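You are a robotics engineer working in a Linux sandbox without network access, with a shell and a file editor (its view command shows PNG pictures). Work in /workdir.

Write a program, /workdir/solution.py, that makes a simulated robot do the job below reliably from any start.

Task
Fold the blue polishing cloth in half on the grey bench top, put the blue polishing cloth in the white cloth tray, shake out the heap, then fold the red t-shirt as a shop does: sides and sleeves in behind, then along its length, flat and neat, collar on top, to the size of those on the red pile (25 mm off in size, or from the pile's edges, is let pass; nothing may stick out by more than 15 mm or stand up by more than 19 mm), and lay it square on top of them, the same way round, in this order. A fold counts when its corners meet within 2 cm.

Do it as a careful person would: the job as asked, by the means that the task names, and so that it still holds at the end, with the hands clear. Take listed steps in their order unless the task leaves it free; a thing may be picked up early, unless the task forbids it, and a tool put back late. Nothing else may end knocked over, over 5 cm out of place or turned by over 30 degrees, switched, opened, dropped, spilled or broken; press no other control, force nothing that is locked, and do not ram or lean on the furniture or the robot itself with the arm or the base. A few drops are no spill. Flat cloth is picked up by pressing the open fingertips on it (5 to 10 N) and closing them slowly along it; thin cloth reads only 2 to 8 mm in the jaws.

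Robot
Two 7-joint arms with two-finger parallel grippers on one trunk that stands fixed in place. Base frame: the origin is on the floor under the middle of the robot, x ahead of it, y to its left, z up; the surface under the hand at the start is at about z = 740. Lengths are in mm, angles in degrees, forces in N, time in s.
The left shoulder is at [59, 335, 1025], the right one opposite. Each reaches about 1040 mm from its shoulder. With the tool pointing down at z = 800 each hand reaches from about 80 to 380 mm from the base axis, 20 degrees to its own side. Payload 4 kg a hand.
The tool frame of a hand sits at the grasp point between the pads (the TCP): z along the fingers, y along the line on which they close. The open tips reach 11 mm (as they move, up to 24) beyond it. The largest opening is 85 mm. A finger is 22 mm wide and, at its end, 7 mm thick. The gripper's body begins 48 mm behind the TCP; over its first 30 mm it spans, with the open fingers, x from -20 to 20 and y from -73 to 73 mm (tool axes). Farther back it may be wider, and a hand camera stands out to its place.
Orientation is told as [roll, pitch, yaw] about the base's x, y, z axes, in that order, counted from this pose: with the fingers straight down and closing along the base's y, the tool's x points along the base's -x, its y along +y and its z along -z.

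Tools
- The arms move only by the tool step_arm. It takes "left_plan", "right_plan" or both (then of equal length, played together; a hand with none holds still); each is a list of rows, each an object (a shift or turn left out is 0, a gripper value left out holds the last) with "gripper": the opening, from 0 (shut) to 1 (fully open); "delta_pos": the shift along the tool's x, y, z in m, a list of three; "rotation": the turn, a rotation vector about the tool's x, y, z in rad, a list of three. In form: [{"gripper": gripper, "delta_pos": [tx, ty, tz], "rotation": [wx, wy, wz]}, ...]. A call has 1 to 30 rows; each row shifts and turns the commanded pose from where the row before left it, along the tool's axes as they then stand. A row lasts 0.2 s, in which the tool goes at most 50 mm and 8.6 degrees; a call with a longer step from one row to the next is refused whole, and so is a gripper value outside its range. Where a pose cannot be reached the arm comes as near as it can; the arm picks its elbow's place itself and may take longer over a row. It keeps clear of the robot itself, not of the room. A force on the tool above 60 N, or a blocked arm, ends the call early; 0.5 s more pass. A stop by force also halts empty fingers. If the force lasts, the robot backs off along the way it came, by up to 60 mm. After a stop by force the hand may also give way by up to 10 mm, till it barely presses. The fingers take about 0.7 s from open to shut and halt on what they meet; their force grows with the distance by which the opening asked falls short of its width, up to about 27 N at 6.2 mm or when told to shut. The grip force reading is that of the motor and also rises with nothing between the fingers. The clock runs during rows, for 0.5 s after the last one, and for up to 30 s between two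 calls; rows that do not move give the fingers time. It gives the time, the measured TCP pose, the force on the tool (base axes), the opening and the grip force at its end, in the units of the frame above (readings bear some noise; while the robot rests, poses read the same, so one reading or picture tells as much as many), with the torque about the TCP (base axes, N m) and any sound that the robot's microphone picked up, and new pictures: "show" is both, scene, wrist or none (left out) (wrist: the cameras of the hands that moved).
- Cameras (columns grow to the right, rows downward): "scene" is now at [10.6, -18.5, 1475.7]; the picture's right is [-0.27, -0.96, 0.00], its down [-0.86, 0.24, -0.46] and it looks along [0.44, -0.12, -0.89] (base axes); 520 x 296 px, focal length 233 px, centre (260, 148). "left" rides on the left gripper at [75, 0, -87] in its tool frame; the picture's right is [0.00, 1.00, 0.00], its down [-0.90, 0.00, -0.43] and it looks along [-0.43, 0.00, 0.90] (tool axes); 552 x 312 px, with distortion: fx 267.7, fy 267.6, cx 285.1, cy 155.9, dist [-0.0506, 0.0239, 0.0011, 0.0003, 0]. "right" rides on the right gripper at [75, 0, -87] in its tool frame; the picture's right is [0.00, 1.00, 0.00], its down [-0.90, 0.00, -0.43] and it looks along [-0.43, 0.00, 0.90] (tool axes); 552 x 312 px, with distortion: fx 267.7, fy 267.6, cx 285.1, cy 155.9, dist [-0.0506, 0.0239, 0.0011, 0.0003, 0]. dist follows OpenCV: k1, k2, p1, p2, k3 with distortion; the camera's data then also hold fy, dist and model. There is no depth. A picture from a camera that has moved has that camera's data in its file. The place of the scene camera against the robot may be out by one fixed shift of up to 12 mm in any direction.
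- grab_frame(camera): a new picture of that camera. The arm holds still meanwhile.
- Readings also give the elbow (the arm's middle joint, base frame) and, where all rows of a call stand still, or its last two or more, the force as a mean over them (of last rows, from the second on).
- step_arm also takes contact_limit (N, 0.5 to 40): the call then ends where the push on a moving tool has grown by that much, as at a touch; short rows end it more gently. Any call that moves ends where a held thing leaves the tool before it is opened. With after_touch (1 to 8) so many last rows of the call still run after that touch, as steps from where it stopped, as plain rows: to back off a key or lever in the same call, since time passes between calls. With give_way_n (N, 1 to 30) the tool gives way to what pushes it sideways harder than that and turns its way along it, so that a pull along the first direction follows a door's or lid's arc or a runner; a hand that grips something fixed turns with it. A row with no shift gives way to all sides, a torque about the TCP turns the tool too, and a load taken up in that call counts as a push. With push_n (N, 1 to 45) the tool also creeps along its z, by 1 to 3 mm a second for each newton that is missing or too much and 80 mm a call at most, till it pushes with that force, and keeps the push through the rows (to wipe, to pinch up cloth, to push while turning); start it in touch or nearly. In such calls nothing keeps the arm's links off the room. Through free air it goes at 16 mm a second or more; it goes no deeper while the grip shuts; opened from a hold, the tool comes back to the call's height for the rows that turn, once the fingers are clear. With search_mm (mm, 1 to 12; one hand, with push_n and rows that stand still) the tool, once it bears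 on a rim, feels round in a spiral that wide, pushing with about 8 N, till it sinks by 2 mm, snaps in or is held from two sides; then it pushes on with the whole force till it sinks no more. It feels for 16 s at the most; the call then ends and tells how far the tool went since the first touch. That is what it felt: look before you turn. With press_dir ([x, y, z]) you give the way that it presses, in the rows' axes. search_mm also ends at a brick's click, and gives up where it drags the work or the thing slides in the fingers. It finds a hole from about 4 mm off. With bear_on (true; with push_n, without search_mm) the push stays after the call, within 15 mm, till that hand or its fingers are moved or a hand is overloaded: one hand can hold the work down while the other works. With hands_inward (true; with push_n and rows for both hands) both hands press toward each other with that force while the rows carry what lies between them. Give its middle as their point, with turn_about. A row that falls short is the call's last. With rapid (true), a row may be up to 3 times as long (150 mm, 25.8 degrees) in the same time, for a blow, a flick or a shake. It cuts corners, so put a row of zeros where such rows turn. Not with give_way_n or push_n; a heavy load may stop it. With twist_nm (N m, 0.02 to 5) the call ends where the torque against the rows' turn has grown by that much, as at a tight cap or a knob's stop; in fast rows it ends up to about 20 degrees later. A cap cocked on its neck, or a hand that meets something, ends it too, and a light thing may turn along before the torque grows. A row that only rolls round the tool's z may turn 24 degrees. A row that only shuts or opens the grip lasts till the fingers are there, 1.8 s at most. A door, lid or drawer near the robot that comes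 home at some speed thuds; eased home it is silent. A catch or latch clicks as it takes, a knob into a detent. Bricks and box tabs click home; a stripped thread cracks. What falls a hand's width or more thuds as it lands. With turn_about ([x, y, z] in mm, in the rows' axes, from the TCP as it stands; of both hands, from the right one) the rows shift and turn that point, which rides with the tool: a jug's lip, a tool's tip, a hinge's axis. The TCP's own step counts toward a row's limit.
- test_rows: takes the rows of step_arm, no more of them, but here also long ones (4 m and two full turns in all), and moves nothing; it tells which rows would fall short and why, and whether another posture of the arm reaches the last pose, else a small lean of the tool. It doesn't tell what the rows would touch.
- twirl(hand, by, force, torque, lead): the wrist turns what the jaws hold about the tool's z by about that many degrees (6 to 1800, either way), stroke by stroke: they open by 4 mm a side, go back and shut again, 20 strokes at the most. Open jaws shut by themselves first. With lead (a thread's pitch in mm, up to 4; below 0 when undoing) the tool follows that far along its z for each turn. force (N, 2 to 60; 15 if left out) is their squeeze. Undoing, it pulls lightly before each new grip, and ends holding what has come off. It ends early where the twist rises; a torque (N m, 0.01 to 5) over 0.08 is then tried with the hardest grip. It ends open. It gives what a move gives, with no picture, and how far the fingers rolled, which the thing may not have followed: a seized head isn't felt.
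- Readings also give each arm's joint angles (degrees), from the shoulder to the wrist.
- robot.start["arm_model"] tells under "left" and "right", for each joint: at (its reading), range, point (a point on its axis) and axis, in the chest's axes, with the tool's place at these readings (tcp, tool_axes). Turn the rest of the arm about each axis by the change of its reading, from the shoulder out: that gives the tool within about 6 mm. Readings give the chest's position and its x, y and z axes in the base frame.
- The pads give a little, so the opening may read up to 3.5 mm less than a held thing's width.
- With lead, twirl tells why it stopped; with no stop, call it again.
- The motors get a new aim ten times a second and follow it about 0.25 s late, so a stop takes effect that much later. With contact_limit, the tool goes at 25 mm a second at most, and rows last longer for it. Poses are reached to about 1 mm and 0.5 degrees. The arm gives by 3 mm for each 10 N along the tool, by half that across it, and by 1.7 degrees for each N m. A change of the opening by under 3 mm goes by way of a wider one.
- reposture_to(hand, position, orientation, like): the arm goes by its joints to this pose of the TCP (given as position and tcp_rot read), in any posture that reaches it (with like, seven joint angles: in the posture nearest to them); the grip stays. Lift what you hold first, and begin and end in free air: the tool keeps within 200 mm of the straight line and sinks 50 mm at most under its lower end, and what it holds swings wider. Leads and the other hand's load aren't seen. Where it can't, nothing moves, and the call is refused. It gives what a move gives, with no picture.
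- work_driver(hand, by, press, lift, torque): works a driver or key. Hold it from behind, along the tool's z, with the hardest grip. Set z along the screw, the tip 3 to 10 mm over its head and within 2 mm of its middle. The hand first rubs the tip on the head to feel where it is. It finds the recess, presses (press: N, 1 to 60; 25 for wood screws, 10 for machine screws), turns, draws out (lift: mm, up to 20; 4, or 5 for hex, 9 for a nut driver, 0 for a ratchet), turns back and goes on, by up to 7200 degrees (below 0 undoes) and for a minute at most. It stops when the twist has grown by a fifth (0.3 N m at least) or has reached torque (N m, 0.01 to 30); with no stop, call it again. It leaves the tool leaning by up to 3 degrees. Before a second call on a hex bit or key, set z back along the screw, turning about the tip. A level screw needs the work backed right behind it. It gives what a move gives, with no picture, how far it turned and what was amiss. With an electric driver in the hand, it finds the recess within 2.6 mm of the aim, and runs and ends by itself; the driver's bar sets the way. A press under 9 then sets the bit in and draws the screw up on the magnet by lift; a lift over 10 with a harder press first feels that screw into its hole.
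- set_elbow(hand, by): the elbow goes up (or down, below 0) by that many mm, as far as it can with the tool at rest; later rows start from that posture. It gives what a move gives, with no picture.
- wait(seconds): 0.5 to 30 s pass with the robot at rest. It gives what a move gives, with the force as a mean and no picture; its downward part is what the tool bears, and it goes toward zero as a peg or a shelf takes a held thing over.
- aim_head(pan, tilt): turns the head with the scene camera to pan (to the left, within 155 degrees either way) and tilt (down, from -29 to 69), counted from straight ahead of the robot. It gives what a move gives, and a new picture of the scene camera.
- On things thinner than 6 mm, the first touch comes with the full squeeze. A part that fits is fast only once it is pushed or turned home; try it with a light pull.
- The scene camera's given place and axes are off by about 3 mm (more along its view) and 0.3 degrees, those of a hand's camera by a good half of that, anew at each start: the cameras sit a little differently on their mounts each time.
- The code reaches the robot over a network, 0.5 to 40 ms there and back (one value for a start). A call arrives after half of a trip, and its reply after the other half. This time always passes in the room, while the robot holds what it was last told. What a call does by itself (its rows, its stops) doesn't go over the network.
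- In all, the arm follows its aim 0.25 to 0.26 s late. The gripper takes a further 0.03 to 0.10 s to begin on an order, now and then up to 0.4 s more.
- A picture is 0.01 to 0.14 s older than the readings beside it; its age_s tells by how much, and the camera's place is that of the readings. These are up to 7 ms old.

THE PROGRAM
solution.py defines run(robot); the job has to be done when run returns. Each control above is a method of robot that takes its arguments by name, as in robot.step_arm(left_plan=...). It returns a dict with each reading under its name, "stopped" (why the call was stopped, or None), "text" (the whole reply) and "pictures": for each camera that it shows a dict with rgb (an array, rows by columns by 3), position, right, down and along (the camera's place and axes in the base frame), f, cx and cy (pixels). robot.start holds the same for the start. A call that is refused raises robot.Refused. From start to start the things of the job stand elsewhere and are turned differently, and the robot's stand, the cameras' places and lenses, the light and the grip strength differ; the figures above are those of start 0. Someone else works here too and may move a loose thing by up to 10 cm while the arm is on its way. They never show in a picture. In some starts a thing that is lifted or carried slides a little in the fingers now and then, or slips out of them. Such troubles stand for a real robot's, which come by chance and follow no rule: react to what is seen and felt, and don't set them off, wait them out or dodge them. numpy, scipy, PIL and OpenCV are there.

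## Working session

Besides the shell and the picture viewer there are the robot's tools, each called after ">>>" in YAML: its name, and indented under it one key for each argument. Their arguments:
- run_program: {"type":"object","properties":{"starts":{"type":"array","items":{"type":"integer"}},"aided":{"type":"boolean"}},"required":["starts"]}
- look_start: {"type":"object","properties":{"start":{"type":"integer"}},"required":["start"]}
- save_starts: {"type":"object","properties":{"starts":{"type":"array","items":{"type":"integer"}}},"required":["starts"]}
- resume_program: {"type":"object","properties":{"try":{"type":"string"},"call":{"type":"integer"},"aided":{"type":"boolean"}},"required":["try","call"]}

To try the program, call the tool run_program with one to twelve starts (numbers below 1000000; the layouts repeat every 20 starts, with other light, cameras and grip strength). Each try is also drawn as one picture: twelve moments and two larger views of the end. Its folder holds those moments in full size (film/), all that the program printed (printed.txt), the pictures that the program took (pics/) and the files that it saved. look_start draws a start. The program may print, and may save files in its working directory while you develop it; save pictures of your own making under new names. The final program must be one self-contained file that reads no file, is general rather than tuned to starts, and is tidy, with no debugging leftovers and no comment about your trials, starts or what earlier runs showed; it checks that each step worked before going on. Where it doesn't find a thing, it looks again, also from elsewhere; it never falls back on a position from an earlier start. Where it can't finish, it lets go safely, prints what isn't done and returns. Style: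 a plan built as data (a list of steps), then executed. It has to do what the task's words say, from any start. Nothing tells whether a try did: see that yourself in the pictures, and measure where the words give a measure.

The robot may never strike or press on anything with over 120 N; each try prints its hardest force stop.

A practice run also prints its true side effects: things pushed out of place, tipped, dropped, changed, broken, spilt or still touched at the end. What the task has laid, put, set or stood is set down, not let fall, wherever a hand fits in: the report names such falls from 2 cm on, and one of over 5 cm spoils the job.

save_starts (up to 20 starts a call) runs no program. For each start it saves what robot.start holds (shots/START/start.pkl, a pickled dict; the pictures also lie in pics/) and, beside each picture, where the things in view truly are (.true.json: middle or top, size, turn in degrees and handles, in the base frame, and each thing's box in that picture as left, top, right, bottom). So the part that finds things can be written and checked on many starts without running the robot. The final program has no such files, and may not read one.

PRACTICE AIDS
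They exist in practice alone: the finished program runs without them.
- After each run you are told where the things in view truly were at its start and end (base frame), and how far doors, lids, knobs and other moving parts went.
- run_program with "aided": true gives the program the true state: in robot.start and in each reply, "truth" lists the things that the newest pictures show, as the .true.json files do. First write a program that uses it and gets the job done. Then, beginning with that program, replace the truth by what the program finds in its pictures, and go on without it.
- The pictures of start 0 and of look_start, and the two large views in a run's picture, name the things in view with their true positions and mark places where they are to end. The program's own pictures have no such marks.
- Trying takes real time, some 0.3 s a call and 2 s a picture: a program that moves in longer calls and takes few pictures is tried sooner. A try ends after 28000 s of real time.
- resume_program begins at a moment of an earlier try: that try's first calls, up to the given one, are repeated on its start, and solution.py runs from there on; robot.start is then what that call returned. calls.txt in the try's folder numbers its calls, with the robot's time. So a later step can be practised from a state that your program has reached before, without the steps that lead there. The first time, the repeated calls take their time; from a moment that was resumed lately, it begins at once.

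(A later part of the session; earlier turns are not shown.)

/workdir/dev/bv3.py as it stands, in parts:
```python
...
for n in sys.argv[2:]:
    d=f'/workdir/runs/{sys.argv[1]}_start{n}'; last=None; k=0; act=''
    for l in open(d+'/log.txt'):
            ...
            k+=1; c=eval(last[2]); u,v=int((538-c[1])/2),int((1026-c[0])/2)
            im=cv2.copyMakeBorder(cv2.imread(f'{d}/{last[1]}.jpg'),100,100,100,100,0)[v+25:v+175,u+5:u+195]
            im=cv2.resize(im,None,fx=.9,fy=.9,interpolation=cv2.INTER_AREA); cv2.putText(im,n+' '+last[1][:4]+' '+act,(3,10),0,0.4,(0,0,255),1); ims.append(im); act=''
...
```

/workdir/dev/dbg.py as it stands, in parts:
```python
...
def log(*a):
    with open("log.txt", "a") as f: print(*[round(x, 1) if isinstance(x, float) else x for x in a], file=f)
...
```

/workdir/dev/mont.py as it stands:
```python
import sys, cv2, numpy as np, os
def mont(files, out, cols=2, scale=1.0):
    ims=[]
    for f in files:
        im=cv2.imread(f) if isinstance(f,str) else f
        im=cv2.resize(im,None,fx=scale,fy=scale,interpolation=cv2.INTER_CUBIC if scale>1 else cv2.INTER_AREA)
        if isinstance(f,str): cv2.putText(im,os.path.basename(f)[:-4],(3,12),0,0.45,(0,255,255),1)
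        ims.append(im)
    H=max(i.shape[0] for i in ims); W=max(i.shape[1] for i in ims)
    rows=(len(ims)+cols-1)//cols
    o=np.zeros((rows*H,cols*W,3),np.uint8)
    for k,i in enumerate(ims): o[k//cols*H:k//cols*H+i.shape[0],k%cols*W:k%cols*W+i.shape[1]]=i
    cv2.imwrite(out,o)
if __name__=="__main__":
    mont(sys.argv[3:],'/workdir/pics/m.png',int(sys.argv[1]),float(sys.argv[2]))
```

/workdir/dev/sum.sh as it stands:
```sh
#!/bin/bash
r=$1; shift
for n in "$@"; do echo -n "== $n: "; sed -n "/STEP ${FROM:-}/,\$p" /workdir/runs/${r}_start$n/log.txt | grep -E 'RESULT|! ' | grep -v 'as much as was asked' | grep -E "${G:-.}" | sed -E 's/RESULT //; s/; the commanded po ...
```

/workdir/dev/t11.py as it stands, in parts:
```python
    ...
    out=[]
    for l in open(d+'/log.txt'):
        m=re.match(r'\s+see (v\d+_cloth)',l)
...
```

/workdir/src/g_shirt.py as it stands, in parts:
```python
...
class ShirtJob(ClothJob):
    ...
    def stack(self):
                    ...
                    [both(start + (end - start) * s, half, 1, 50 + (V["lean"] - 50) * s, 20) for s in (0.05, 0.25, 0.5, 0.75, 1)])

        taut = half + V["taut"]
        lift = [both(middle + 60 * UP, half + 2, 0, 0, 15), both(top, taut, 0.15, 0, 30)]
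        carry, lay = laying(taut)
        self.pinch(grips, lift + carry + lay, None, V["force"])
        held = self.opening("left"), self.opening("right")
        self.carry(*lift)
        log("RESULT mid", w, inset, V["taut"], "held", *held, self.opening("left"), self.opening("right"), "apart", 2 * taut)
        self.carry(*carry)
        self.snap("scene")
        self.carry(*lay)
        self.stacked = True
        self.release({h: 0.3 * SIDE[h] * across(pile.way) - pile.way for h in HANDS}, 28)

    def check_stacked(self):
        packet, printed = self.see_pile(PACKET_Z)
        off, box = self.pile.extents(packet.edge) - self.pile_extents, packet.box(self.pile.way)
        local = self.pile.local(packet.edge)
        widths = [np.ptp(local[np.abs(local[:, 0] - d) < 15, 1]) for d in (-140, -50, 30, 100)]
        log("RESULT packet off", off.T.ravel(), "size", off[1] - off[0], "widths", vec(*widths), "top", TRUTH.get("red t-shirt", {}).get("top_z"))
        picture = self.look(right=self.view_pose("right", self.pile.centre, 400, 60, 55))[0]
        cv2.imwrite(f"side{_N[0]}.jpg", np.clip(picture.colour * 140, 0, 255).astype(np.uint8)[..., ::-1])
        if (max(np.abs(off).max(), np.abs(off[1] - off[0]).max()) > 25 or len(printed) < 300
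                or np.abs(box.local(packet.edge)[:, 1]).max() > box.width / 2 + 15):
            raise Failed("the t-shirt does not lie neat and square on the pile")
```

>>> run_program:
  starts: [44,45,46,47,48,49,50,51,52,53,54,55]
  aided: true

```text
start 44: the program ran to its end; ended at 832 s after 307 calls; force stops 0; side effects: sl tray was pushed out of place; picture: runs/015_start44/film.png
truly, at the start (base frame, mm): blue polishing cloth middle [722.0, 288.0, 741.0], its own corners [[594.0, 419.0, 742.0], [589.0, 169.0, 741.0], [842.0, 162.0, 741.0], [846.0, 412.0, 741.0]], 100% lying open; grey bench top top [598.0, -165.0, 740.0], turned -90.0 degrees; white cloth tray top [350.0, 286.0, 744.0], turned -81.0 degrees; red t-shirt middle [462.0, -157.0, 794.0], its own corners (two of the hem, then the upper outer ends) [[380.0, -118.0, 742.0], [405.0, -136.0, 742.0], [374.0, -205.0, 766.0], [385.0, -198.0, 741.0]], the middle of its top edge [492.0, -167.0, 827.0], 10% lying open; white cloth tray middle [350.0, 286.0, 752.0], turned -81.0 degrees
truly, at the end (base frame, mm): blue polishing cloth middle [882.0, -567.0, 747.0], its own corners [[938.0, -435.0, 745.0], [941.0, -685.0, 745.0], [942.0, -690.0, 747.0], [933.0, -442.0, 747.0]], 52% lying open; grey bench top top [598.0, -165.0, 740.0], turned -90.0 degrees; white cloth tray top [865.0, -566.0, 744.0], turned -90.0 degrees; red t-shirt middle [495.0, 58.0, 746.0], its own corners (two of the hem, then the upper outer ends) [[793.0, 331.0, 742.0], [406.0, 455.0, 742.0], [325.0, -9.0, 748.0], [586.0, -65.0, 768.0]], the middle of its top edge [404.0, -139.0, 751.0], 76% lying open

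start 45: the program ran to its end; ended at 808 s after 341 calls; force stops 0; side effects: sl tray was pushed out of place; picture: runs/015_start45/film.png
truly, at the start (base frame, mm): blue polishing cloth middle [722.0, 288.0, 741.0], its own corners [[594.0, 419.0, 742.0], [589.0, 169.0, 741.0], [842.0, 162.0, 741.0], [846.0, 412.0, 741.0]], 100% lying open; white cloth tray top [354.0, 212.0, 744.0], turned -93.0 degrees; red t-shirt middle [462.0, -133.0, 784.0], its own corners (two of the hem, then the upper outer ends) [[368.0, -140.0, 743.0], [472.0, -114.0, 742.0], [381.0, -258.0, 752.0], [393.0, -73.0, 741.0]], the middle of its top edge [571.0, -164.0, 744.0], 12% lying open; white cloth tray middle [354.0, 212.0, 752.0], turned -93.0 degrees
truly, at the end (base frame, mm): blue polishing cloth middle [879.0, -575.0, 746.0], its own corners [[943.0, -446.0, 745.0], [939.0, -693.0, 745.0], [926.0, -704.0, 747.0], [940.0, -455.0, 747.0]], 53% lying open; grey bench top top [598.0, -165.0, 740.0], turned -90.0 degrees; white cloth tray top [866.0, -568.0, 744.0], turned -90.0 degrees; red t-shirt middle [491.0, 89.0, 745.0], its own corners (two of the hem, then the upper outer ends) [[619.0, 23.0, 752.0], [350.0, -326.0, 758.0], [744.0, -46.0, 741.0], [355.0, 467.0, 747.0]], the middle of its top edge [657.0, 293.0, 742.0], 67% lying open

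start 46: the program ran to its end; ended at 848 s after 335 calls; force stops 0; side effects: sl tray was pushed out of place; picture: runs/015_start46/film.png
truly, at the start (base frame, mm): blue polishing cloth middle [722.0, 288.0, 741.0], its own corners [[594.0, 419.0, 742.0], [589.0, 169.0, 741.0], [842.0, 162.0, 741.0], [846.0, 412.0, 741.0]], 100% lying open; grey bench top top [598.0, -165.0, 740.0], turned -90.0 degrees; white cloth tray top [439.0, 267.0, 744.0], turned -94.0 degrees; red t-shirt middle [478.0, -178.0, 784.0], its own corners (two of the hem, then the upper outer ends) [[572.0, -170.0, 743.0], [468.0, -196.0, 742.0], [559.0, -53.0, 752.0], [547.0, -237.0, 741.0]], the middle of its top edge [369.0, -146.0, 744.0], 12% lying open; white cloth tray middle [439.0, 267.0, 752.0], turned -94.0 degrees
truly, at the end (base frame, mm): blue polishing cloth middle [878.0, -573.0, 747.0], its own corners [[932.0, -440.0, 745.0], [938.0, -689.0, 745.0], [939.0, -696.0, 747.0], [922.0, -449.0, 747.0]], 52% lying open; grey bench top top [598.0, -165.0, 740.0], turned -90.0 degrees; white cloth tray top [863.0, -568.0, 744.0], turned -90.0 degrees; red t-shirt middle [496.0, 69.0, 745.0], its own corners (two of the hem, then the upper outer ends) [[789.0, 396.0, 749.0], [328.0, 446.0, 754.0], [258.0, -62.0, 741.0], [646.0, -70.0, 741.0]], the middle of its top edge [458.0, -226.0, 742.0], 87% lying open

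start 47: the program ran to its end; ended at 867 s after 329 calls; force stops 0; side effects: sl tray was pushed out of place; picture: runs/015_start47/film.png
truly, at the start (base frame, mm): blue polishing cloth middle [722.0, 288.0, 741.0], its own corners [[594.0, 419.0, 742.0], [589.0, 169.0, 741.0], [842.0, 162.0, 741.0], [846.0, 412.0, 741.0]], 100% lying open; grey bench top top [598.0, -165.0, 740.0], turned -90.0 degrees; white cloth tray top [414.0, 218.0, 744.0], turned -70.0 degrees; red t-shirt middle [478.0, -178.0, 784.0], its own corners (two of the hem, then the upper outer ends) [[572.0, -170.0, 743.0], [468.0, -196.0, 742.0], [559.0, -53.0, 752.0], [547.0, -237.0, 741.0]], the middle of its top edge [369.0, -146.0, 744.0], 12% lying open; white cloth tray middle [414.0, 218.0, 752.0], turned -70.0 degrees
truly, at the end (base frame, mm): blue polishing cloth middle [883.0, -577.0, 746.0], its own corners [[945.0, -448.0, 745.0], [944.0, -697.0, 745.0], [936.0, -702.0, 747.0], [940.0, -453.0, 747.0]], 54% lying open; grey bench top top [598.0, -165.0, 740.0], turned -90.0 degrees; white cloth tray top [865.0, -569.0, 744.0], turned -90.0 degrees; red t-shirt middle [520.0, 34.0, 749.0], its own corners (two of the hem, then the upper outer ends) [[681.0, 275.0, 746.0], [491.0, 436.0, 753.0], [230.0, 38.0, 752.0], [704.0, -196.0, 747.0]], the middle of its top edge [389.0, -152.0, 745.0], 69% lying open

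start 48: the program ran to its end; ended at 810 s after 312 calls; force stops 0; side effects: none; picture: runs/015_start48/film.png
truly, at the start (base frame, mm): blue polishing cloth middle [722.0, 288.0, 741.0], its own corners [[594.0, 419.0, 742.0], [589.0, 169.0, 741.0], [842.0, 162.0, 741.0], [846.0, 412.0, 741.0]], 100% lying open; grey bench top top [598.0, -165.0, 740.0], turned -90.0 degrees; white cloth tray top [349.0, 229.0, 744.0], turned -94.0 degrees; red t-shirt middle [477.0, -154.0, 794.0], its own corners (two of the hem, then the upper outer ends) [[560.0, -193.0, 742.0], [535.0, -175.0, 742.0], [566.0, -105.0, 766.0], [555.0, -113.0, 741.0]], the middle of its top edge [448.0, -144.0, 827.0], 10% lying open; white cloth tray middle [349.0, 229.0, 752.0], turned -94.0 degrees
truly, at the end (base frame, mm): blue polishing cloth middle [371.0, 223.0, 746.0], its own corners [[445.0, 347.0, 745.0], [426.0, 98.0, 745.0], [405.0, 92.0, 746.0], [440.0, 339.0, 747.0]], 54% lying open; grey bench top top [598.0, -165.0, 740.0], turned -90.0 degrees; white cloth tray top [352.0, 231.0, 744.0], turned -95.0 degrees; red t-shirt middle [406.0, -576.0, 802.0], its own corners (two of the hem, then the upper outer ends) [[531.0, -495.0, 795.0], [525.0, -658.0, 793.0], [499.0, -561.0, 814.0], [474.0, -597.0, 792.0]], the middle of its top edge [583.0, -574.0, 790.0], 28% lying open; white cloth tray middle [352.0, 231.0, 752.0], turned -95.0 degrees

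start 49: the program ran to its end; ended at 754 s after 298 calls; force stops 0; side effects: sl tray was pushed out of place; picture: runs/015_start49/film.png
truly, at the start (base frame, mm): blue polishing cloth middle [722.0, 288.0, 741.0], its own corners [[594.0, 419.0, 742.0], [589.0, 169.0, 741.0], [842.0, 162.0, 741.0], [846.0, 412.0, 741.0]], 100% lying open; white cloth tray top [411.0, 205.0, 744.0], turned -113.0 degrees; red t-shirt middle [462.0, -133.0, 784.0], its own corners (two of the hem, then the upper outer ends) [[368.0, -140.0, 743.0], [472.0, -114.0, 742.0], [381.0, -258.0, 752.0], [393.0, -73.0, 741.0]], the middle of its top edge [571.0, -164.0, 744.0], 12% lying open; white cloth tray middle [411.0, 205.0, 752.0], turned -113.0 degrees
truly, at the end (base frame, mm): blue polishing cloth middle [880.0, -571.0, 746.0], its own corners [[940.0, -443.0, 745.0], [940.0, -693.0, 745.0], [940.0, -692.0, 747.0], [935.0, -444.0, 747.0]], 53% lying open; grey bench top top [598.0, -165.0, 740.0], turned -90.0 degrees; white cloth tray top [859.0, -570.0, 744.0], turned -90.0 degrees; red t-shirt middle [482.0, -556.0, 796.0], its own corners (two of the hem, then the upper outer ends) [[638.0, -456.0, 796.0], [589.0, -716.0, 793.0], [585.0, -640.0, 792.0], [588.0, -520.0, 799.0]], the middle of its top edge [653.0, -597.0, 789.0], 33% lying open; folded red t-shirt middle [490.0, -556.0, 777.0], turned -102.0 degrees; folded red t-shirt middle [486.0, -549.0, 758.0], turned -105.0 degrees; shirt board middle [489.0, -554.0, 744.0], turned -103.0 degrees

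start 50: the program ran to its end; ended at 863 s after 323 calls; force stops 0; side effects: sl tray was pushed out of place; picture: runs/015_start50/film.png
truly, at the start (base frame, mm): blue polishing cloth middle [722.0, 288.0, 741.0], its own corners [[594.0, 419.0, 742.0], [589.0, 170.0, 741.0], [842.0, 163.0, 741.0], [846.0, 412.0, 741.0]], 100% lying open; white cloth tray top [400.0, 196.0, 744.0], turned -70.0 degrees; red t-shirt middle [462.0, -157.0, 794.0], its own corners (two of the hem, then the upper outer ends) [[380.0, -118.0, 742.0], [405.0, -135.0, 742.0], [374.0, -205.0, 766.0], [385.0, -198.0, 741.0]], the middle of its top edge [492.0, -166.0, 827.0], 10% lying open; white cloth tray middle [400.0, 196.0, 752.0], turned -70.0 degrees
truly, at the end (base frame, mm): blue polishing cloth middle [877.0, -580.0, 746.0], its own corners [[946.0, -456.0, 745.0], [935.0, -706.0, 745.0], [937.0, -698.0, 747.0], [923.0, -449.0, 747.0]], 54% lying open; grey bench top top [598.0, -165.0, 740.0], turned -90.0 degrees; white cloth tray top [862.0, -570.0, 744.0], turned -90.0 degrees; red t-shirt middle [481.0, 81.0, 746.0], its own corners (two of the hem, then the upper outer ends) [[545.0, -37.0, 742.0], [387.0, -298.0, 747.0], [698.0, -17.0, 741.0], [332.0, 434.0, 750.0]], the middle of its top edge [631.0, 326.0, 742.0], 67% lying open

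start 51: the program ran to its end; ended at 1547 s after 757 calls; force stops 0; side effects: none; picture: runs/015_start51/film.png
truly, at the start (base frame, mm): blue polishing cloth middle [722.0, 288.0, 741.0], its own corners [[594.0, 419.0, 742.0], [589.0, 169.0, 741.0], [842.0, 162.0, 741.0], [846.0, 412.0, 741.0]], 100% lying open; white cloth tray top [369.0, 262.0, 744.0], turned -89.0 degrees; red t-shirt middle [462.0, -133.0, 784.0], its own corners (two of the hem, then the upper outer ends) [[368.0, -140.0, 743.0], [472.0, -114.0, 742.0], [381.0, -258.0, 752.0], [393.0, -73.0, 741.0]], the middle of its top edge [571.0, -164.0, 744.0], 12% lying open; white cloth tray middle [369.0, 262.0, 752.0], turned -89.0 degrees
truly, at the end (base frame, mm): blue polishing cloth middle [773.0, 124.0, 749.0], its own corners [[752.0, 260.0, 761.0], [860.0, 107.0, 754.0], [784.0, 3.0, 766.0], [765.0, 142.0, 745.0]], 51% lying open; grey bench top top [598.0, -165.0, 740.0], turned -90.0 degrees; white cloth tray top [369.0, 262.0, 744.0], turned -89.0 degrees; red t-shirt middle [462.0, -133.0, 784.0], its own corners (two of the hem, then the upper outer ends) [[368.0, -140.0, 743.0], [472.0, -114.0, 742.0], [381.0, -258.0, 752.0], [393.0, -73.0, 741.0]], the middle of its top edge [571.0, -164.0, 744.0], 12% lying open; white cloth tray middle [369.0, 262.0, 752.0], turned -89.0 degrees

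start 52: the program ran to its end; ended at 760 s after 320 calls; force stops 0; side effects: sl tray was pushed out of place; picture: runs/015_start52/film.png
truly, at the start (base frame, mm): blue polishing cloth middle [722.0, 288.0, 741.0], its own corners [[594.0, 419.0, 742.0], [589.0, 169.0, 741.0], [842.0, 162.0, 741.0], [846.0, 412.0, 741.0]], 100% lying open; grey bench top top [598.0, -165.0, 740.0], turned -90.0 degrees; white cloth tray top [390.0, 195.0, 744.0], turned -98.0 degrees; red t-shirt middle [462.0, -133.0, 784.0], its own corners (two of the hem, then the upper outer ends) [[368.0, -140.0, 743.0], [472.0, -114.0, 742.0], [381.0, -258.0, 752.0], [393.0, -73.0, 741.0]], the middle of its top edge [571.0, -164.0, 744.0], 12% lying open; white cloth tray middle [390.0, 195.0, 752.0], turned -98.0 degrees
truly, at the end (base frame, mm): blue polishing cloth middle [881.0, -567.0, 747.0], its own corners [[939.0, -437.0, 745.0], [944.0, -686.0, 745.0], [936.0, -679.0, 759.0], [926.0, -442.0, 748.0]], 50% lying open; grey bench top top [598.0, -165.0, 740.0], turned -90.0 degrees; white cloth tray top [865.0, -570.0, 744.0], turned -90.0 degrees; red t-shirt middle [426.0, -531.0, 798.0], its own corners (two of the hem, then the upper outer ends) [[548.0, -395.0, 795.0], [571.0, -662.0, 787.0], [548.0, -585.0, 791.0], [540.0, -467.0, 791.0]], the middle of its top edge [593.0, -507.0, 789.0], 32% lying open; folded red t-shirt middle [433.0, -525.0, 777.0], turned -83.0 degrees; folded red t-shirt middle [427.0, -520.0, 758.0], turned -85.0 degrees; shirt board middle [432.0, -523.0, 744.0], turned -84.0 degrees

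start 53: the program ran to its end; ended at 760 s after 309 calls; force stops 0; side effects: sl tray was pushed out of place; picture: runs/015_start53/film.png
truly, at the start (base frame, mm): blue polishing cloth middle [722.0, 288.0, 741.0], its own corners [[594.0, 419.0, 742.0], [589.0, 170.0, 741.0], [842.0, 162.0, 741.0], [846.0, 412.0, 741.0]], 100% lying open; grey bench top top [598.0, -165.0, 740.0], turned -90.0 degrees; white cloth tray top [483.0, 169.0, 744.0], turned -91.0 degrees; red t-shirt middle [462.0, -133.0, 784.0], its own corners (two of the hem, then the upper outer ends) [[368.0, -140.0, 743.0], [472.0, -114.0, 742.0], [381.0, -258.0, 752.0], [393.0, -73.0, 741.0]], the middle of its top edge [571.0, -164.0, 744.0], 12% lying open; white cloth tray middle [483.0, 169.0, 752.0], turned -91.0 degrees
truly, at the end (base frame, mm): blue polishing cloth middle [890.0, -571.0, 746.0], its own corners [[948.0, -440.0, 745.0], [955.0, -690.0, 745.0], [951.0, -693.0, 747.0], [943.0, -445.0, 747.0]], 54% lying open; grey bench top top [598.0, -165.0, 740.0], turned -90.0 degrees; white cloth tray top [866.0, -568.0, 744.0], turned -90.0 degrees; red t-shirt middle [488.0, -552.0, 801.0], its own corners (two of the hem, then the upper outer ends) [[607.0, -433.0, 792.0], [620.0, -597.0, 792.0], [579.0, -537.0, 809.0], [576.0, -520.0, 801.0]], the middle of its top edge [661.0, -527.0, 789.0], 30% lying open; folded red t-shirt middle [497.0, -550.0, 777.0], turned -82.0 degrees; folded red t-shirt middle [490.0, -545.0, 758.0], turned -85.0 degrees; shirt board middle [495.0, -547.0, 744.0], turned -83.0 degrees

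start 54: the program ran to its end; ended at 1086 s after 523 calls; force stops 0; side effects: sl tray was pushed out of place; picture: runs/015_start54/film.png
truly, at the start (base frame, mm): blue polishing cloth middle [722.0, 288.0, 741.0], its own corners [[594.0, 419.0, 742.0], [589.0, 169.0, 741.0], [842.0, 162.0, 741.0], [846.0, 412.0, 741.0]], 100% lying open; grey bench top top [598.0, -165.0, 740.0], turned -90.0 degrees; white cloth tray top [472.0, 288.0, 744.0], turned -88.0 degrees; red t-shirt middle [478.0, -178.0, 784.0], its own corners (two of the hem, then the upper outer ends) [[572.0, -170.0, 743.0], [468.0, -196.0, 742.0], [559.0, -53.0, 752.0], [547.0, -237.0, 741.0]], the middle of its top edge [369.0, -146.0, 744.0], 12% lying open; white cloth tray middle [472.0, 288.0, 752.0], turned -88.0 degrees
truly, at the end (base frame, mm): blue polishing cloth middle [765.0, 142.0, 750.0], its own corners [[800.0, -23.0, 745.0], [845.0, 133.0, 754.0], [793.0, 255.0, 749.0], [716.0, 141.0, 754.0]], 47% lying open; grey bench top top [598.0, -165.0, 740.0], turned -90.0 degrees; white cloth tray top [474.0, 221.0, 744.0], turned -90.0 degrees; red t-shirt middle [478.0, -178.0, 784.0], its own corners (two of the hem, then the upper outer ends) [[572.0, -170.0, 743.0], [468.0, -196.0, 742.0], [559.0, -53.0, 752.0], [547.0, -237.0, 741.0]], the middle of its top edge [369.0, -146.0, 744.0], 12% lying open; white cloth tray middle [474.0, 221.0, 752.0], turned -90.0 degrees

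start 55: the program ran to its end; ended at 888 s after 361 calls; force stops 0; side effects: sl tray was pushed out of place; picture: runs/015_start55/film.png
truly, at the start (base frame, mm): blue polishing cloth middle [722.0, 288.0, 741.0], its own corners [[594.0, 419.0, 742.0], [589.0, 169.0, 741.0], [842.0, 162.0, 741.0], [846.0, 412.0, 741.0]], 100% lying open; white cloth tray top [368.0, 244.0, 744.0], turned -98.0 degrees; red t-shirt middle [462.0, -133.0, 784.0], its own corners (two of the hem, then the upper outer ends) [[368.0, -140.0, 743.0], [472.0, -114.0, 742.0], [381.0, -258.0, 752.0], [393.0, -73.0, 741.0]], the middle of its top edge [571.0, -164.0, 744.0], 12% lying open; white cloth tray middle [368.0, 244.0, 752.0], turned -98.0 degrees
truly, at the end (base frame, mm): blue polishing cloth middle [878.0, -574.0, 746.0], its own corners [[938.0, -443.0, 745.0], [944.0, -692.0, 745.0], [929.0, -700.0, 747.0], [933.0, -451.0, 747.0]], 53% lying open; grey bench top top [598.0, -165.0, 740.0], turned -90.0 degrees; white cloth tray top [864.0, -568.0, 744.0], turned -90.0 degrees; red t-shirt middle [447.0, -554.0, 801.0], its own corners (two of the hem, then the upper outer ends) [[606.0, -499.0, 798.0], [545.0, -673.0, 792.0], [549.0, -584.0, 797.0], [528.0, -565.0, 793.0]], the middle of its top edge [610.0, -620.0, 789.0], 30% lying open; folded red t-shirt middle [460.0, -560.0, 777.0], turned -110.0 degrees; folded red t-shirt middle [456.0, -552.0, 758.0], turned -112.0 degrees; shirt board middle [460.0, -557.0, 744.0], turned -111.0 degrees
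```

```bash
cd /workdir && W=110 dev/sum.sh 015 44 45 46 47 48 49
```

```text
== 44: cloth True 99;edge 1.9 2.5;stowed True -10;span 0 0 297;span 1 0 713;span 2 0 753;width 781;neck 3.4 40 area 204;flat 5.1 -100 down hem -657 -64 441 area 293;flat 6.3 -91 up hem -625 14 470 area 279;flat 6.4 -98 up hem -614 -21 474 area 279;flat 7.6 -98 up hem -613 105 467 area 279;flat 7.6 -104 up hem -594 -72 461 area 266;flat 9.9 -107 up hem -530 -177 466 area 258;FAILED lay_flat the t-shirt does not come to lie flat;span 0 0 688;span 1 0 759;width 771;neck 6.8 -39 area 122;span 0 1 738;width 737;neck 6.6 -54 area 160;span 0 2 779;width 786;neck 2.3 40 area 205;flat 5.0 -102 down hem -656 -94 446 area 291;flat 6.7 -99 up hem -614 117 436 area 265;
== 45: cloth True 100;edge 2.5 2.7;stowed True -19;span 0 0 295;span 1 0 687;span 2 0 691;span 3 0 683; ! stopped in row 1 (right hand): the held thing left the tool;FAILED shake_out the robot stopped (stopped in row 1 (right hand): the held thing left the tool;span 0 0 682;span 1 0 743;span 2 0 732;width 740;neck 6.4 -55 area 186;span 0 1 763;width 767;neck 6.9 39 area 137;span 0 2 719;width 708;neck 6.7 -37 area 114;span 0 3 667;span 1 0 711;span 2 0 648;span 3 0 718;width 740;neck 5.0 41 area 239;span 0 1 758;width 750;neck 5.2 44 area 194;span 0 2 773;width 781;neck 7.0 40 area 155;span 0 3 582;FAILED shake_out the t-shirt does not fall open;span 0 0 769;span 1 0 763;width 785;neck 2.5 40 area 232;
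== 46: cloth True 98;edge 3.0 2.0;stowed True -10;span 0 0 256;span 1 0 736;span 2 0 751;width 758;neck 2.8 42 area 215;flat 5.8 -106 down hem -665 -82 410 area 294;flat 6.7 -97 up hem -603 140 424 area 274;flat 6.8 -86 up hem -585 144 426 area 274;flat 6.5 -85 up hem -576 168 474 area 285; ! stopped in row 6 (right hand): the held thing left the tool;FAILED lay_flat the robot stopped (stopped in row 6 (right hand): the held thing left the tool;span 0 0 764;span 1 0 742;span 2 0 712;width 723;neck 4.7 37 area 98;span 0 1 621;width 656;neck 6.6 -9.8 area 213;span 0 2 748;width 749;neck 5.2 -63 area 158;span 0 3 604;span 1 0 681;span 2 0 726;width 752;neck 3.8 -42 area 239;flat 4.6 -95 up hem -667 40 463 area 302;
== 47: cloth True 99;edge 2.4 1.7;stowed True -21;span 0 0 258;span 1 0 723;span 2 0 745;width 743;neck 7.3 -44 area 144;span 0 1 594;span 1 0 741;span 2 0 679;span 3 0 710;width 702;neck 7.0 5.0 area 208;span 0 1 733;FAILED shake_out the left hand holds nothing;span 0 0 746;span 1 0 767;width 775;neck 3.1 -39 area 230;flat 2.9 -88 down hem -671 30 472 area 318;flat 5.4 -91 up hem -645 42 476 area 297;flat 7.2 -93 up hem -617 34 469 area 289;flat 6.2 -89 up hem -605 -44 472 area 288;flat 6.4 -96 up hem -588 -9.5 466 area 281;flat 7.1 -86 up hem -534 251 396 area 254;flat 7.9 -90 up hem -554 213 324 area 242;FAILED lay_flat the t-shirt does not come to lie flat;
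== 48: cloth True 99;edge 2.4 7.9;stowed True -10;span 0 0 260;span 1 0 698;span 2 0 727;width 709;neck 4.8 17 area 110;span 0 1 675; ! stopped in row 4 (left hand): the held thing left the tool;FAILED shake_out the robot stopped (stopped in row 4 (left hand): the held thing left the tool;span 0 0 734;span 1 0 765;width 762;neck 2.3 -36 area 210;flat 2.9 -93 up hem -676 2.6 408 area 280;flat 2.1 -95 up hem -673 9.7 403 area 285;flat 3.3 -92 up hem -668 36 407 area 285;flat 2.4 -92 up hem -654 53 419 area 292;flat 2.8 -94 up hem -638 50 425 area 286;fold 1 held 5.8 3.8;fold -1 held 5.0 4.0;strip (-18,-18) [126. 124. 125. 130. 130.] [265. 261. 263. 271. 275.] top 769;mid 80 65 3 held 7.9 8.7 7.2 7.4 apart 138;packet off [ -2. 16. -10. 6.] size [17. 16.] widths [268. 268. 280. 292.] top 830;FAILED unpark_tray the right hand holds nothing; ! right short: row 5 (row 5: joint 4 at its end ; short by 11 mm and 0.0 degrees);stowed True -13;
== 49: cloth True 100;edge 2.6 2.4;stowed True -12;span 0 0 300;span 1 0 665;span 2 0 703;span 3 0 763;width 784;neck 1.9 41 area 225;flat 2.2 -96 up hem -672 -29 471 area 296;fold 1 held 4.7 3.7;fold -1 held 4.9 3.1;strip (-18,-18) [124. 124. 123. 128. 131.] [263. 260. 264. 270. 278.] top 764;mid 80 45 3 held 8.1 7.7 7.0 7.5 apart 178;packet off [ 0. 10. -13. 25.] size [10. 38.] widths [270. 284. 303. 317.] top 829;FAILED check_stacked the t-shirt does not lie neat and square on the pile;span 0 0 399;span 1 0 745;width 771;neck 3.1 40 area 220;flat 2.3 -96 up hem -667 -29 442 area 292;fold 1 held 5.7 3.8;fold -1 held 5.2 3.9;strip (-30,-30) [129. 130. 130. 136. 130.] [268. 260. 260. 272. 268.] top 767;mid 64 20 3 held 7.6 7.7 6.2 6.7 apart 226;packet off [ -7. 9. -41. 32.] size [16. 73.] widths [277. 313. 345. 349.] top 825;FAILED check_stacked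 the t-shirt does not lie neat and square on the pile;
```

```bash
cd /workdir && W=110 dev/sum.sh 015 50 51 52 53 54 55
```

```text
== 50: cloth True 100;edge 10 2.3;stowed True -12;span 0 0 298;span 1 0 732;span 2 0 774;width 794;neck 3.3 40 area 216;flat 5.8 -95 down hem -663 -57 428 area 304;flat 6.5 -86 up hem -625 27 470 area 289;flat 7.0 -100 up hem -598 -64 471 area 280;flat 7.8 -92 up hem -596 33 423 area 251;flat 7.4 -91 up hem -573 145 410 area 236;flat 6.1 -95 up hem -560 95 400 area 231;flat 8.4 -96 up hem -529 72 388 area 223;FAILED lay_flat the t-shirt does not come to lie flat;span 0 0 649;span 1 0 711;span 2 0 704;span 3 0 654;span 4 0 633;span 5 0 702;width 736;neck 4.2 51 area 232;
== 51: cloth True 98;cloth False 52;cloth False 35;cloth False 38;cloth False 43;cloth False 42; ! stopped in row 3 (left hand): the held thing left the tool;FAILED fold_cloth the robot stopped (stopped in row 3 (left hand): the held thing left the tool;cloth False 41;FAILED fold_cloth the left hand holds nothing;cloth False 43;cloth False 38;cloth False 33;cloth False 51;cloth False 87;cloth True 86; ! stopped in row 4 (right hand): the held thing left the tool;FAILED fold_cloth the robot stopped (stopped in row 4 (right hand): the held thing left the tool; ! left short: row 4 (row 4: joint 4 at its end ; short by 34 mm and 0.0 degrees) ; ! right short: row 4 (row 4: joint 4 at its end ; short by 22 mm and 0.0 degrees);cloth False 68;cloth False 91;cloth False 83;cloth False 71;cloth False 52;cloth False 50;cloth False 40;cloth False 46;cloth False 43; ! left short: row 5 (row 5: joint 4 at its end ; short by 22 mm and 0.0 degrees);cloth False 33;cloth False 31;cloth False 26;cloth False 46;cloth False 37;cloth False 32;cloth False 29;FAILED fold_cloth the blue cloth does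 not come to lie folded;cloth False 42;cloth False 38;cloth False 41;cloth False 31;cloth False 39;cloth False 46;cloth False 46;cloth False 47; ! left short: row 6 (row 6: joint 4 at its end ; short by 9.0 mm and 0.0 degrees); ! left short: row 5 (row 5: joint 4 at its end ; short by 32 mm and 0.0 degrees);cloth False 37;cloth False 34;cloth False 33;cloth False 47;FAILED fold_cloth the left hand holds nothing;cloth False 49;cloth False 39;cloth False 51;cloth False 78;cloth False 73;cloth False 48;cloth False 37;cloth False 44;cloth False 41;cloth False 59;cloth False 57;cloth False 34;cloth False 37;cloth False 45; ! stopped in row 4 (left hand): the held thing left the tool;FAILED fold_cloth the robot stopped (stopped in row 4 (left hand): the held thing left the tool;
== 52: cloth True 99;cloth False 52;cloth False 53;cloth False 37;cloth False 40;cloth True 91;edge 2.7 2.0;stowed True -9.4;span 0 0 294;span 1 0 750;width 741;neck 2.7 -45 area 221;flat 2.1 -91 up hem -668 54 441 area 297;fold 1 held 3.3 3.7;fold -1 held 3.0 4.9;strip (-30,-30) [135. 133. 137. 134. 129.] [257. 250. 253. 251. 248.] top 766;mid 80 55 6 held 6.2 7.8 6.2 7.8 apart 155;packet off [-11. -4. -24. 6.] size [ 7. 29.] widths [265. 272. 294. 305.] top 827;FAILED check_stacked the t-shirt does not lie neat and square on the pile;span 0 0 458;span 1 0 758;width 789;neck 2.8 39 area 231;flat 2.9 -96 up hem -677 -30 459 area 295;fold 1 held 5.4 3.9;fold -1 held 4.2 3.9;strip (-18,-18) [138. 137. 141. 139. 136.] [276. 265. 266. 267. 267.] top 763;mid 64 20 3 held 8.1 8.5 6.9 7.3 apart 232;packet off [ -3. 1. -39. 31.] size [ 4. 70.] widths [274. 315. 343. 344.] top 825;FAILED check_stacked the t-shirt does not lie neat and square on the pile;
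== 53: cloth True 98;edge 2.1 2.0;stowed True -4.3;span 0 0 298;span 1 0 752;width 750;neck 3.1 -43 area 229;flat 2.4 -94 up hem -669 33 464 area 301;fold 1 held 5.2 5.2;fold -1 held 6.0 4.1;strip (-18,-18) [130. 126. 128. 130. 133.] [267. 258. 260. 264. 274.] top 764;mid 64 20 3 held 7.9 8.3 7.2 7.6 apart 225;packet off [ -1. 7. -45. 29.] size [ 8. 74.] widths [278. 311. 345. 351.] top 829;FAILED check_stacked the t-shirt does not lie neat and square on the pile;span 0 0 405;span 1 0 731;span 2 0 708;span 3 0 716;width 758;neck 2.9 39 area 233;flat 4.0 -97 up hem -677 -16 450 area 294;flat 3.5 -95 up hem -673 -3.6 442 area 298;fold 1 held 3.4 4.9;fold -1 held 3.1 3.9;strip (-18,-18) [157. 157. 157. 158. 164.] [273. 270. 274. 278. 286.] top 763;mid 80 65 3 held 8.2 8.2 7.2 8.2 apart 151;packet off [ -1. 7. -13. 18.] size [ 8. 31.] widths [273. 286. 298. 302.] top 826;FAILED check_stacked the t-shirt does not lie neat and square on the pile;
== 54: cloth True 98;edge 2.1 2.7;stowed False -12;FAILED check_stowed the blue cloth does not lie folded in the tray;cloth False 49;cloth False 41;cloth False 39;cloth False 56;cloth False 36; ! left short: row 5 (row 5: joint 4 at its end ; short by 22 mm and 4.0 degrees);FAILED fold_cloth the left hand holds nothing; ! left short: row 2 (row 2: joint 4 at its end ; short by 25 mm and 0.0 degrees);cloth False 36;cloth False 43; ! stopped in row 12 (right hand): the held thing left the tool;FAILED fold_cloth the robot stopped (stopped in row 12 (right hand): the held thing left the tool;cloth False 25;cloth False 31;cloth False 38;cloth False 37;cloth False 40;cloth False 36;cloth False 43;cloth False 52;cloth False 43;cloth False 82;cloth False 68;cloth False 35;cloth False 28;cloth False 32; ! stopped in row 4 (left hand): the held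 thing left the tool;FAILED fold_cloth the robot stopped (stopped in row 4 (left hand): the held thing left the tool;cloth False 33; ! stopped in row 3 (left hand): the held thing left the tool;FAILED fold_cloth the robot stopped (stopped in row 3 (left hand): the held thing left the tool;cloth False 33;cloth False 39;cloth False 38;cloth False 40;cloth False 38; ! left short: row 5 (row 5: joint 4 at its end ; short by 21 mm and 0.0 degrees);cloth False 22;cloth False 51;cloth False 64;cloth False 79;cloth False 35;cloth False 49;cloth False 43;cloth False 36;cloth False 32;cloth False 44;cloth False 42;FAILED fold_cloth the blue cloth does not come to lie folded;
== 55: cloth True 99;edge 2.4 2.9;stowed True -18;span 0 0 296;span 1 0 705;span 2 0 701;span 3 0 686;width 731;neck 3.6 -59 area 163;span 0 1 678;width 664;neck 7.2 -9.5 area 221;span 0 2 713;width 715;neck 7.2 -17 area 168;span 0 3 713;span 1 0 717;span 2 0 669;span 3 0 702;width 724;neck 5.3 22 area 223;span 0 1 704;width 685;neck 7.0 -7.1 area 202;span 0 2 701;width 724;neck 3.3 -37 area 188; ! stopped in row 4 (left hand): the held thing left the tool;FAILED lay_flat the robot stopped (stopped in row 4 (left hand): the held thing left the tool;span 0 0 734;span 1 0 783;width 794;neck 2.4 -41 area 211;flat 2.6 -92 up hem -664 37 471 area 303;fold 1 held 4.6 3.5;fold -1 held 5.1 3.4;strip (-18,-18) [136. 131. 131. 132. 133.] [274. 265. 267. 267. 269.] top 766;mid 80 45 3 held 8.7 8.2 7.4 7.4 apart 183;packet off [ -9. 5. -17. 27.] size [13. 44.] widths [272. 287. 311. 319.] top 831;FAILED check_stacked the t-shirt does not lie neat and square on the pile;
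```

```bash
cd /workdir && cat > dev/pv.py <<'E'
"""packets: pv.py run starts..."""
import sys,glob,cv2,re,numpy as np
from mont import mont
ims=[]
for n in sys.argv[2:]:
    d=f'/workdir/runs/{sys.argv[1]}_start{n}' if ':' not in n else '/workdir/runs/%s_start%s'%tuple(n.split(':'))
    sides=sorted(glob.glob(d+'/side*.jpg')); step=''; k=0; mid=''
    for l in open(d+'/log.txt'):
        if l.startswith('STEP'): step=l.split()[1]
        if l.startswith('RESULT mid'): mid=l.split()[-1]
        m=re.match(r'\s+see (v\d+_pile) (\S+) (\S+) (\d+) (\d+)',l)
        if m and step=='stack': P=m
        if m: last=m
        if l.startswith('RESULT packet'):
            c=eval(P[2]); u,v=(538-c[1])/2,(1026-c[0])/2; s=1.7
            M=cv2.getRotationMatrix2D((u,v),-float(P[3]),s); M[:,2]+=(175-u,205-v)
            im=cv2.warpAffine(cv2.imread(f'{d}/{last[1]}.jpg'),M,(350,410),flags=cv2.INTER_CUBIC)
            im=np.clip(im*1.35,0,255).astype(np.uint8)
            cv2.rectangle(im,(int(175-68.5*s),int(205-95*s)),(int(175+68.5*s),int(205+85*s)),(0,255,0),1)
            cv2.putText(im,f'{n} apart {mid} top {l.split()[-1]}',(3,14),0,0.5,(0,255,255),1)
            side=cv2.imread(sides[k]) if k<len(sides) else np.zeros((312,552,3),np.uint8); k+=1
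            ims.append(np.vstack([im,np.clip(side[10:200,110:460]*1.35,0,255).astype(np.uint8)]))
mont(ims,'/workdir/pics/m.png',4)
E
python dev/pv.py 015 48 49 52 53 55
```

```text
(no output)
```

View /workdir/pics/m.png

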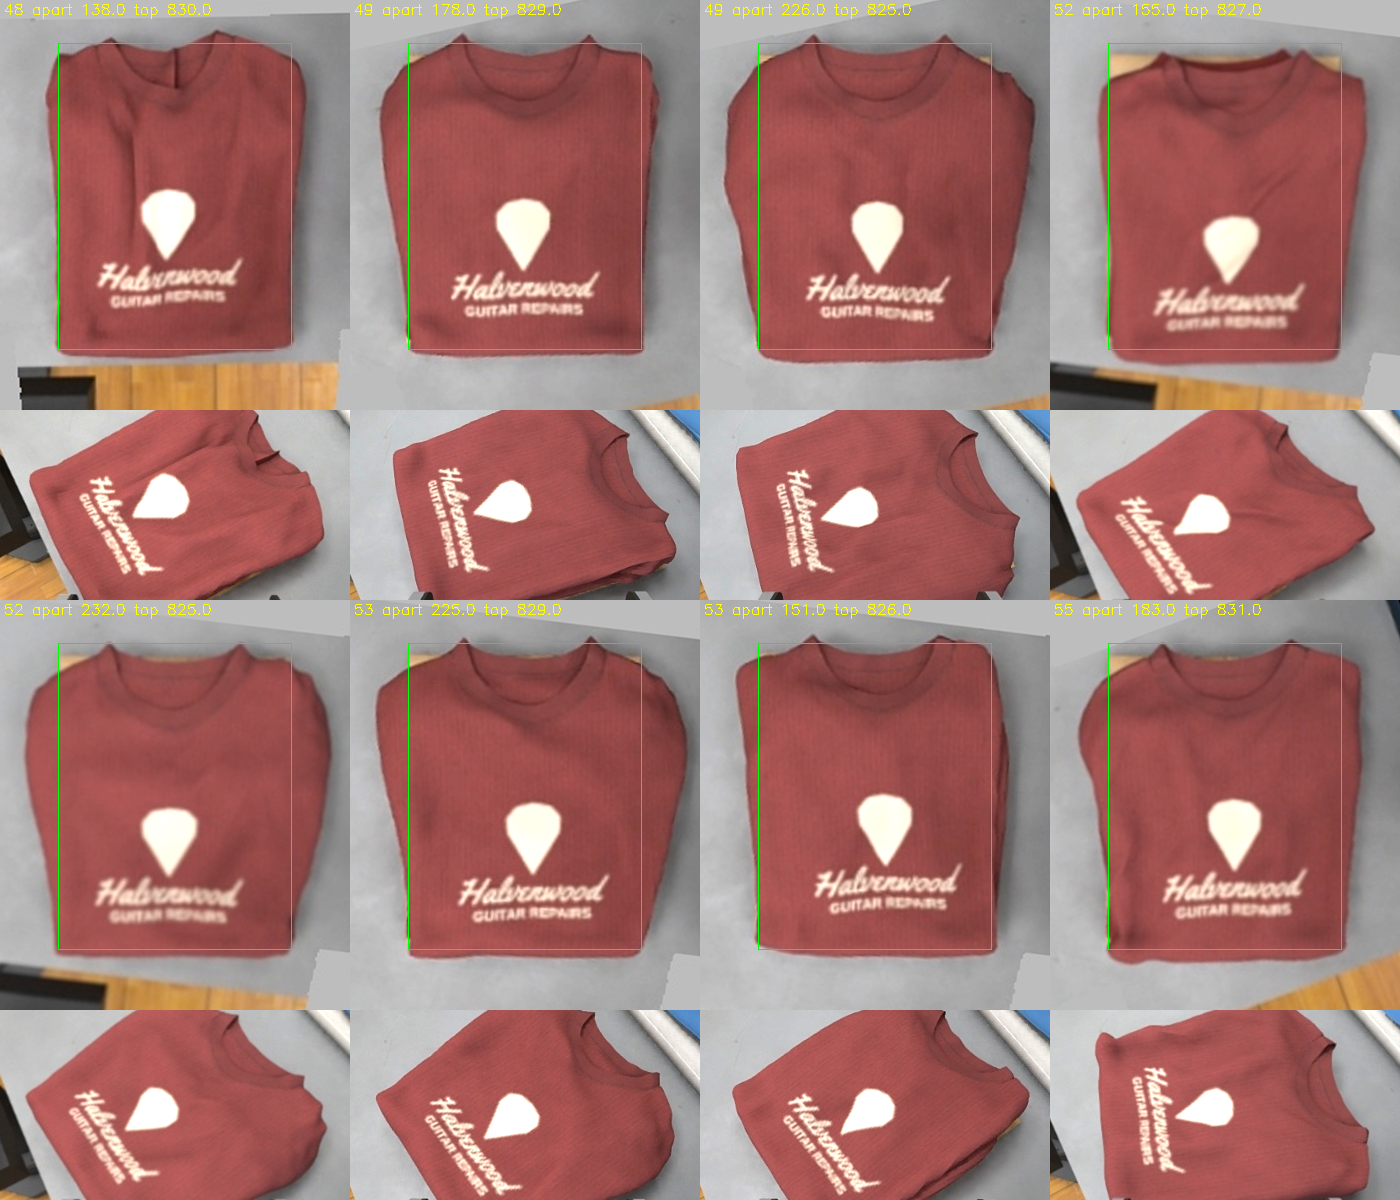

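```bash
cd /workdir && cat dev/tv.py; for n in 44 46 47 50; do grep -B1 -E 'RESULT (flat|neck [0-3])' runs/015_start$n/log.txt | grep see | awk '{print $2}' | tr '\n' ' '; echo; done
```

```text
"""top views with the true corners: tv.py scale cols run:start:view ..."""
import sys,re,cv2,glob,numpy as np
from mont import mont
def truth(d,v):
    last=None
    for l in open(d+'/log.txt'):
        if ' T shirt [' in l: last=l
        if 'see '+v in l: break
    if not last: return []
    m=re.match(r'.*shirt (\S+) neck (\S+)',last); return eval(m[1])+[eval(m[2])]
def px(p): return (538-p[1])/2,(1026-p[0])/2
if __name__=='__main__':
    s=float(sys.argv[1]); ims=[]
    for a in sys.argv[3:]:
        run,n,v=a.split(':'); d=glob.glob(f'/workdir/runs/{run}_start{n}')[0]
        f=sorted(glob.glob(d+'/v*_shirt.jpg'))[int(v)] if v[0]!='v' else glob.glob(f'{d}/{v}_*.jpg')[0]; v=f.split('/')[-1][:-4]
        im=cv2.resize(cv2.imread(f)[:int(__import__("os").environ.get("H",430)),:460],None,fx=s,fy=s,interpolation=cv2.INTER_CUBIC if s>1 else cv2.INTER_AREA)
        for p,t in zip(truth(d,v),'hHSsN'):
            q=tuple(int(x*s) for x in px(p)); cv2.circle(im,q,2,(0,255,0),-1); cv2.putText(im,t,(q[0]+3,q[1]),0,0.4,(0,255,0),1)
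        cv2.putText(im,n+' '+v[:4],(3,im.shape[0]-4),0,0.4,(0,255,255),1); ims.append(im[int(s*int(__import__("os").environ.get("H0",0))):])
    mont(ims,'/workdir/pics/m.png',int(sys.argv[2]))
v108_shirt v122_shirt v138_shirt v155_shirt v171_shirt v188_shirt v206_shirt v275_shirt v291_shirt v307_shirt 
v114_shirt v130_shirt v146_shirt v162_shirt v181_shirt v319_shirt v335_shirt 
v210_shirt v227_shirt v243_shirt v260_shirt v276_shirt v293_shirt v308_shirt v323_shirt 
v118_shirt v133_shirt v149_shirt v166_shirt v182_shirt v199_shirt v215_shirt v231_shirt 
```

```bash
cd /workdir && H0=40 python dev/tv.py 0.85 4 015:44:v108 015:44:v122 015:44:v138 015:44:v155 015:46:v114 015:46:v130 015:46:v146 015:46:v162 015:47:v210 015:47:v227 015:47:v243 015:47:v260 015:50:v118 015:50:v133 015:50:v149 015:50:v166
```

```text
(no output)
```

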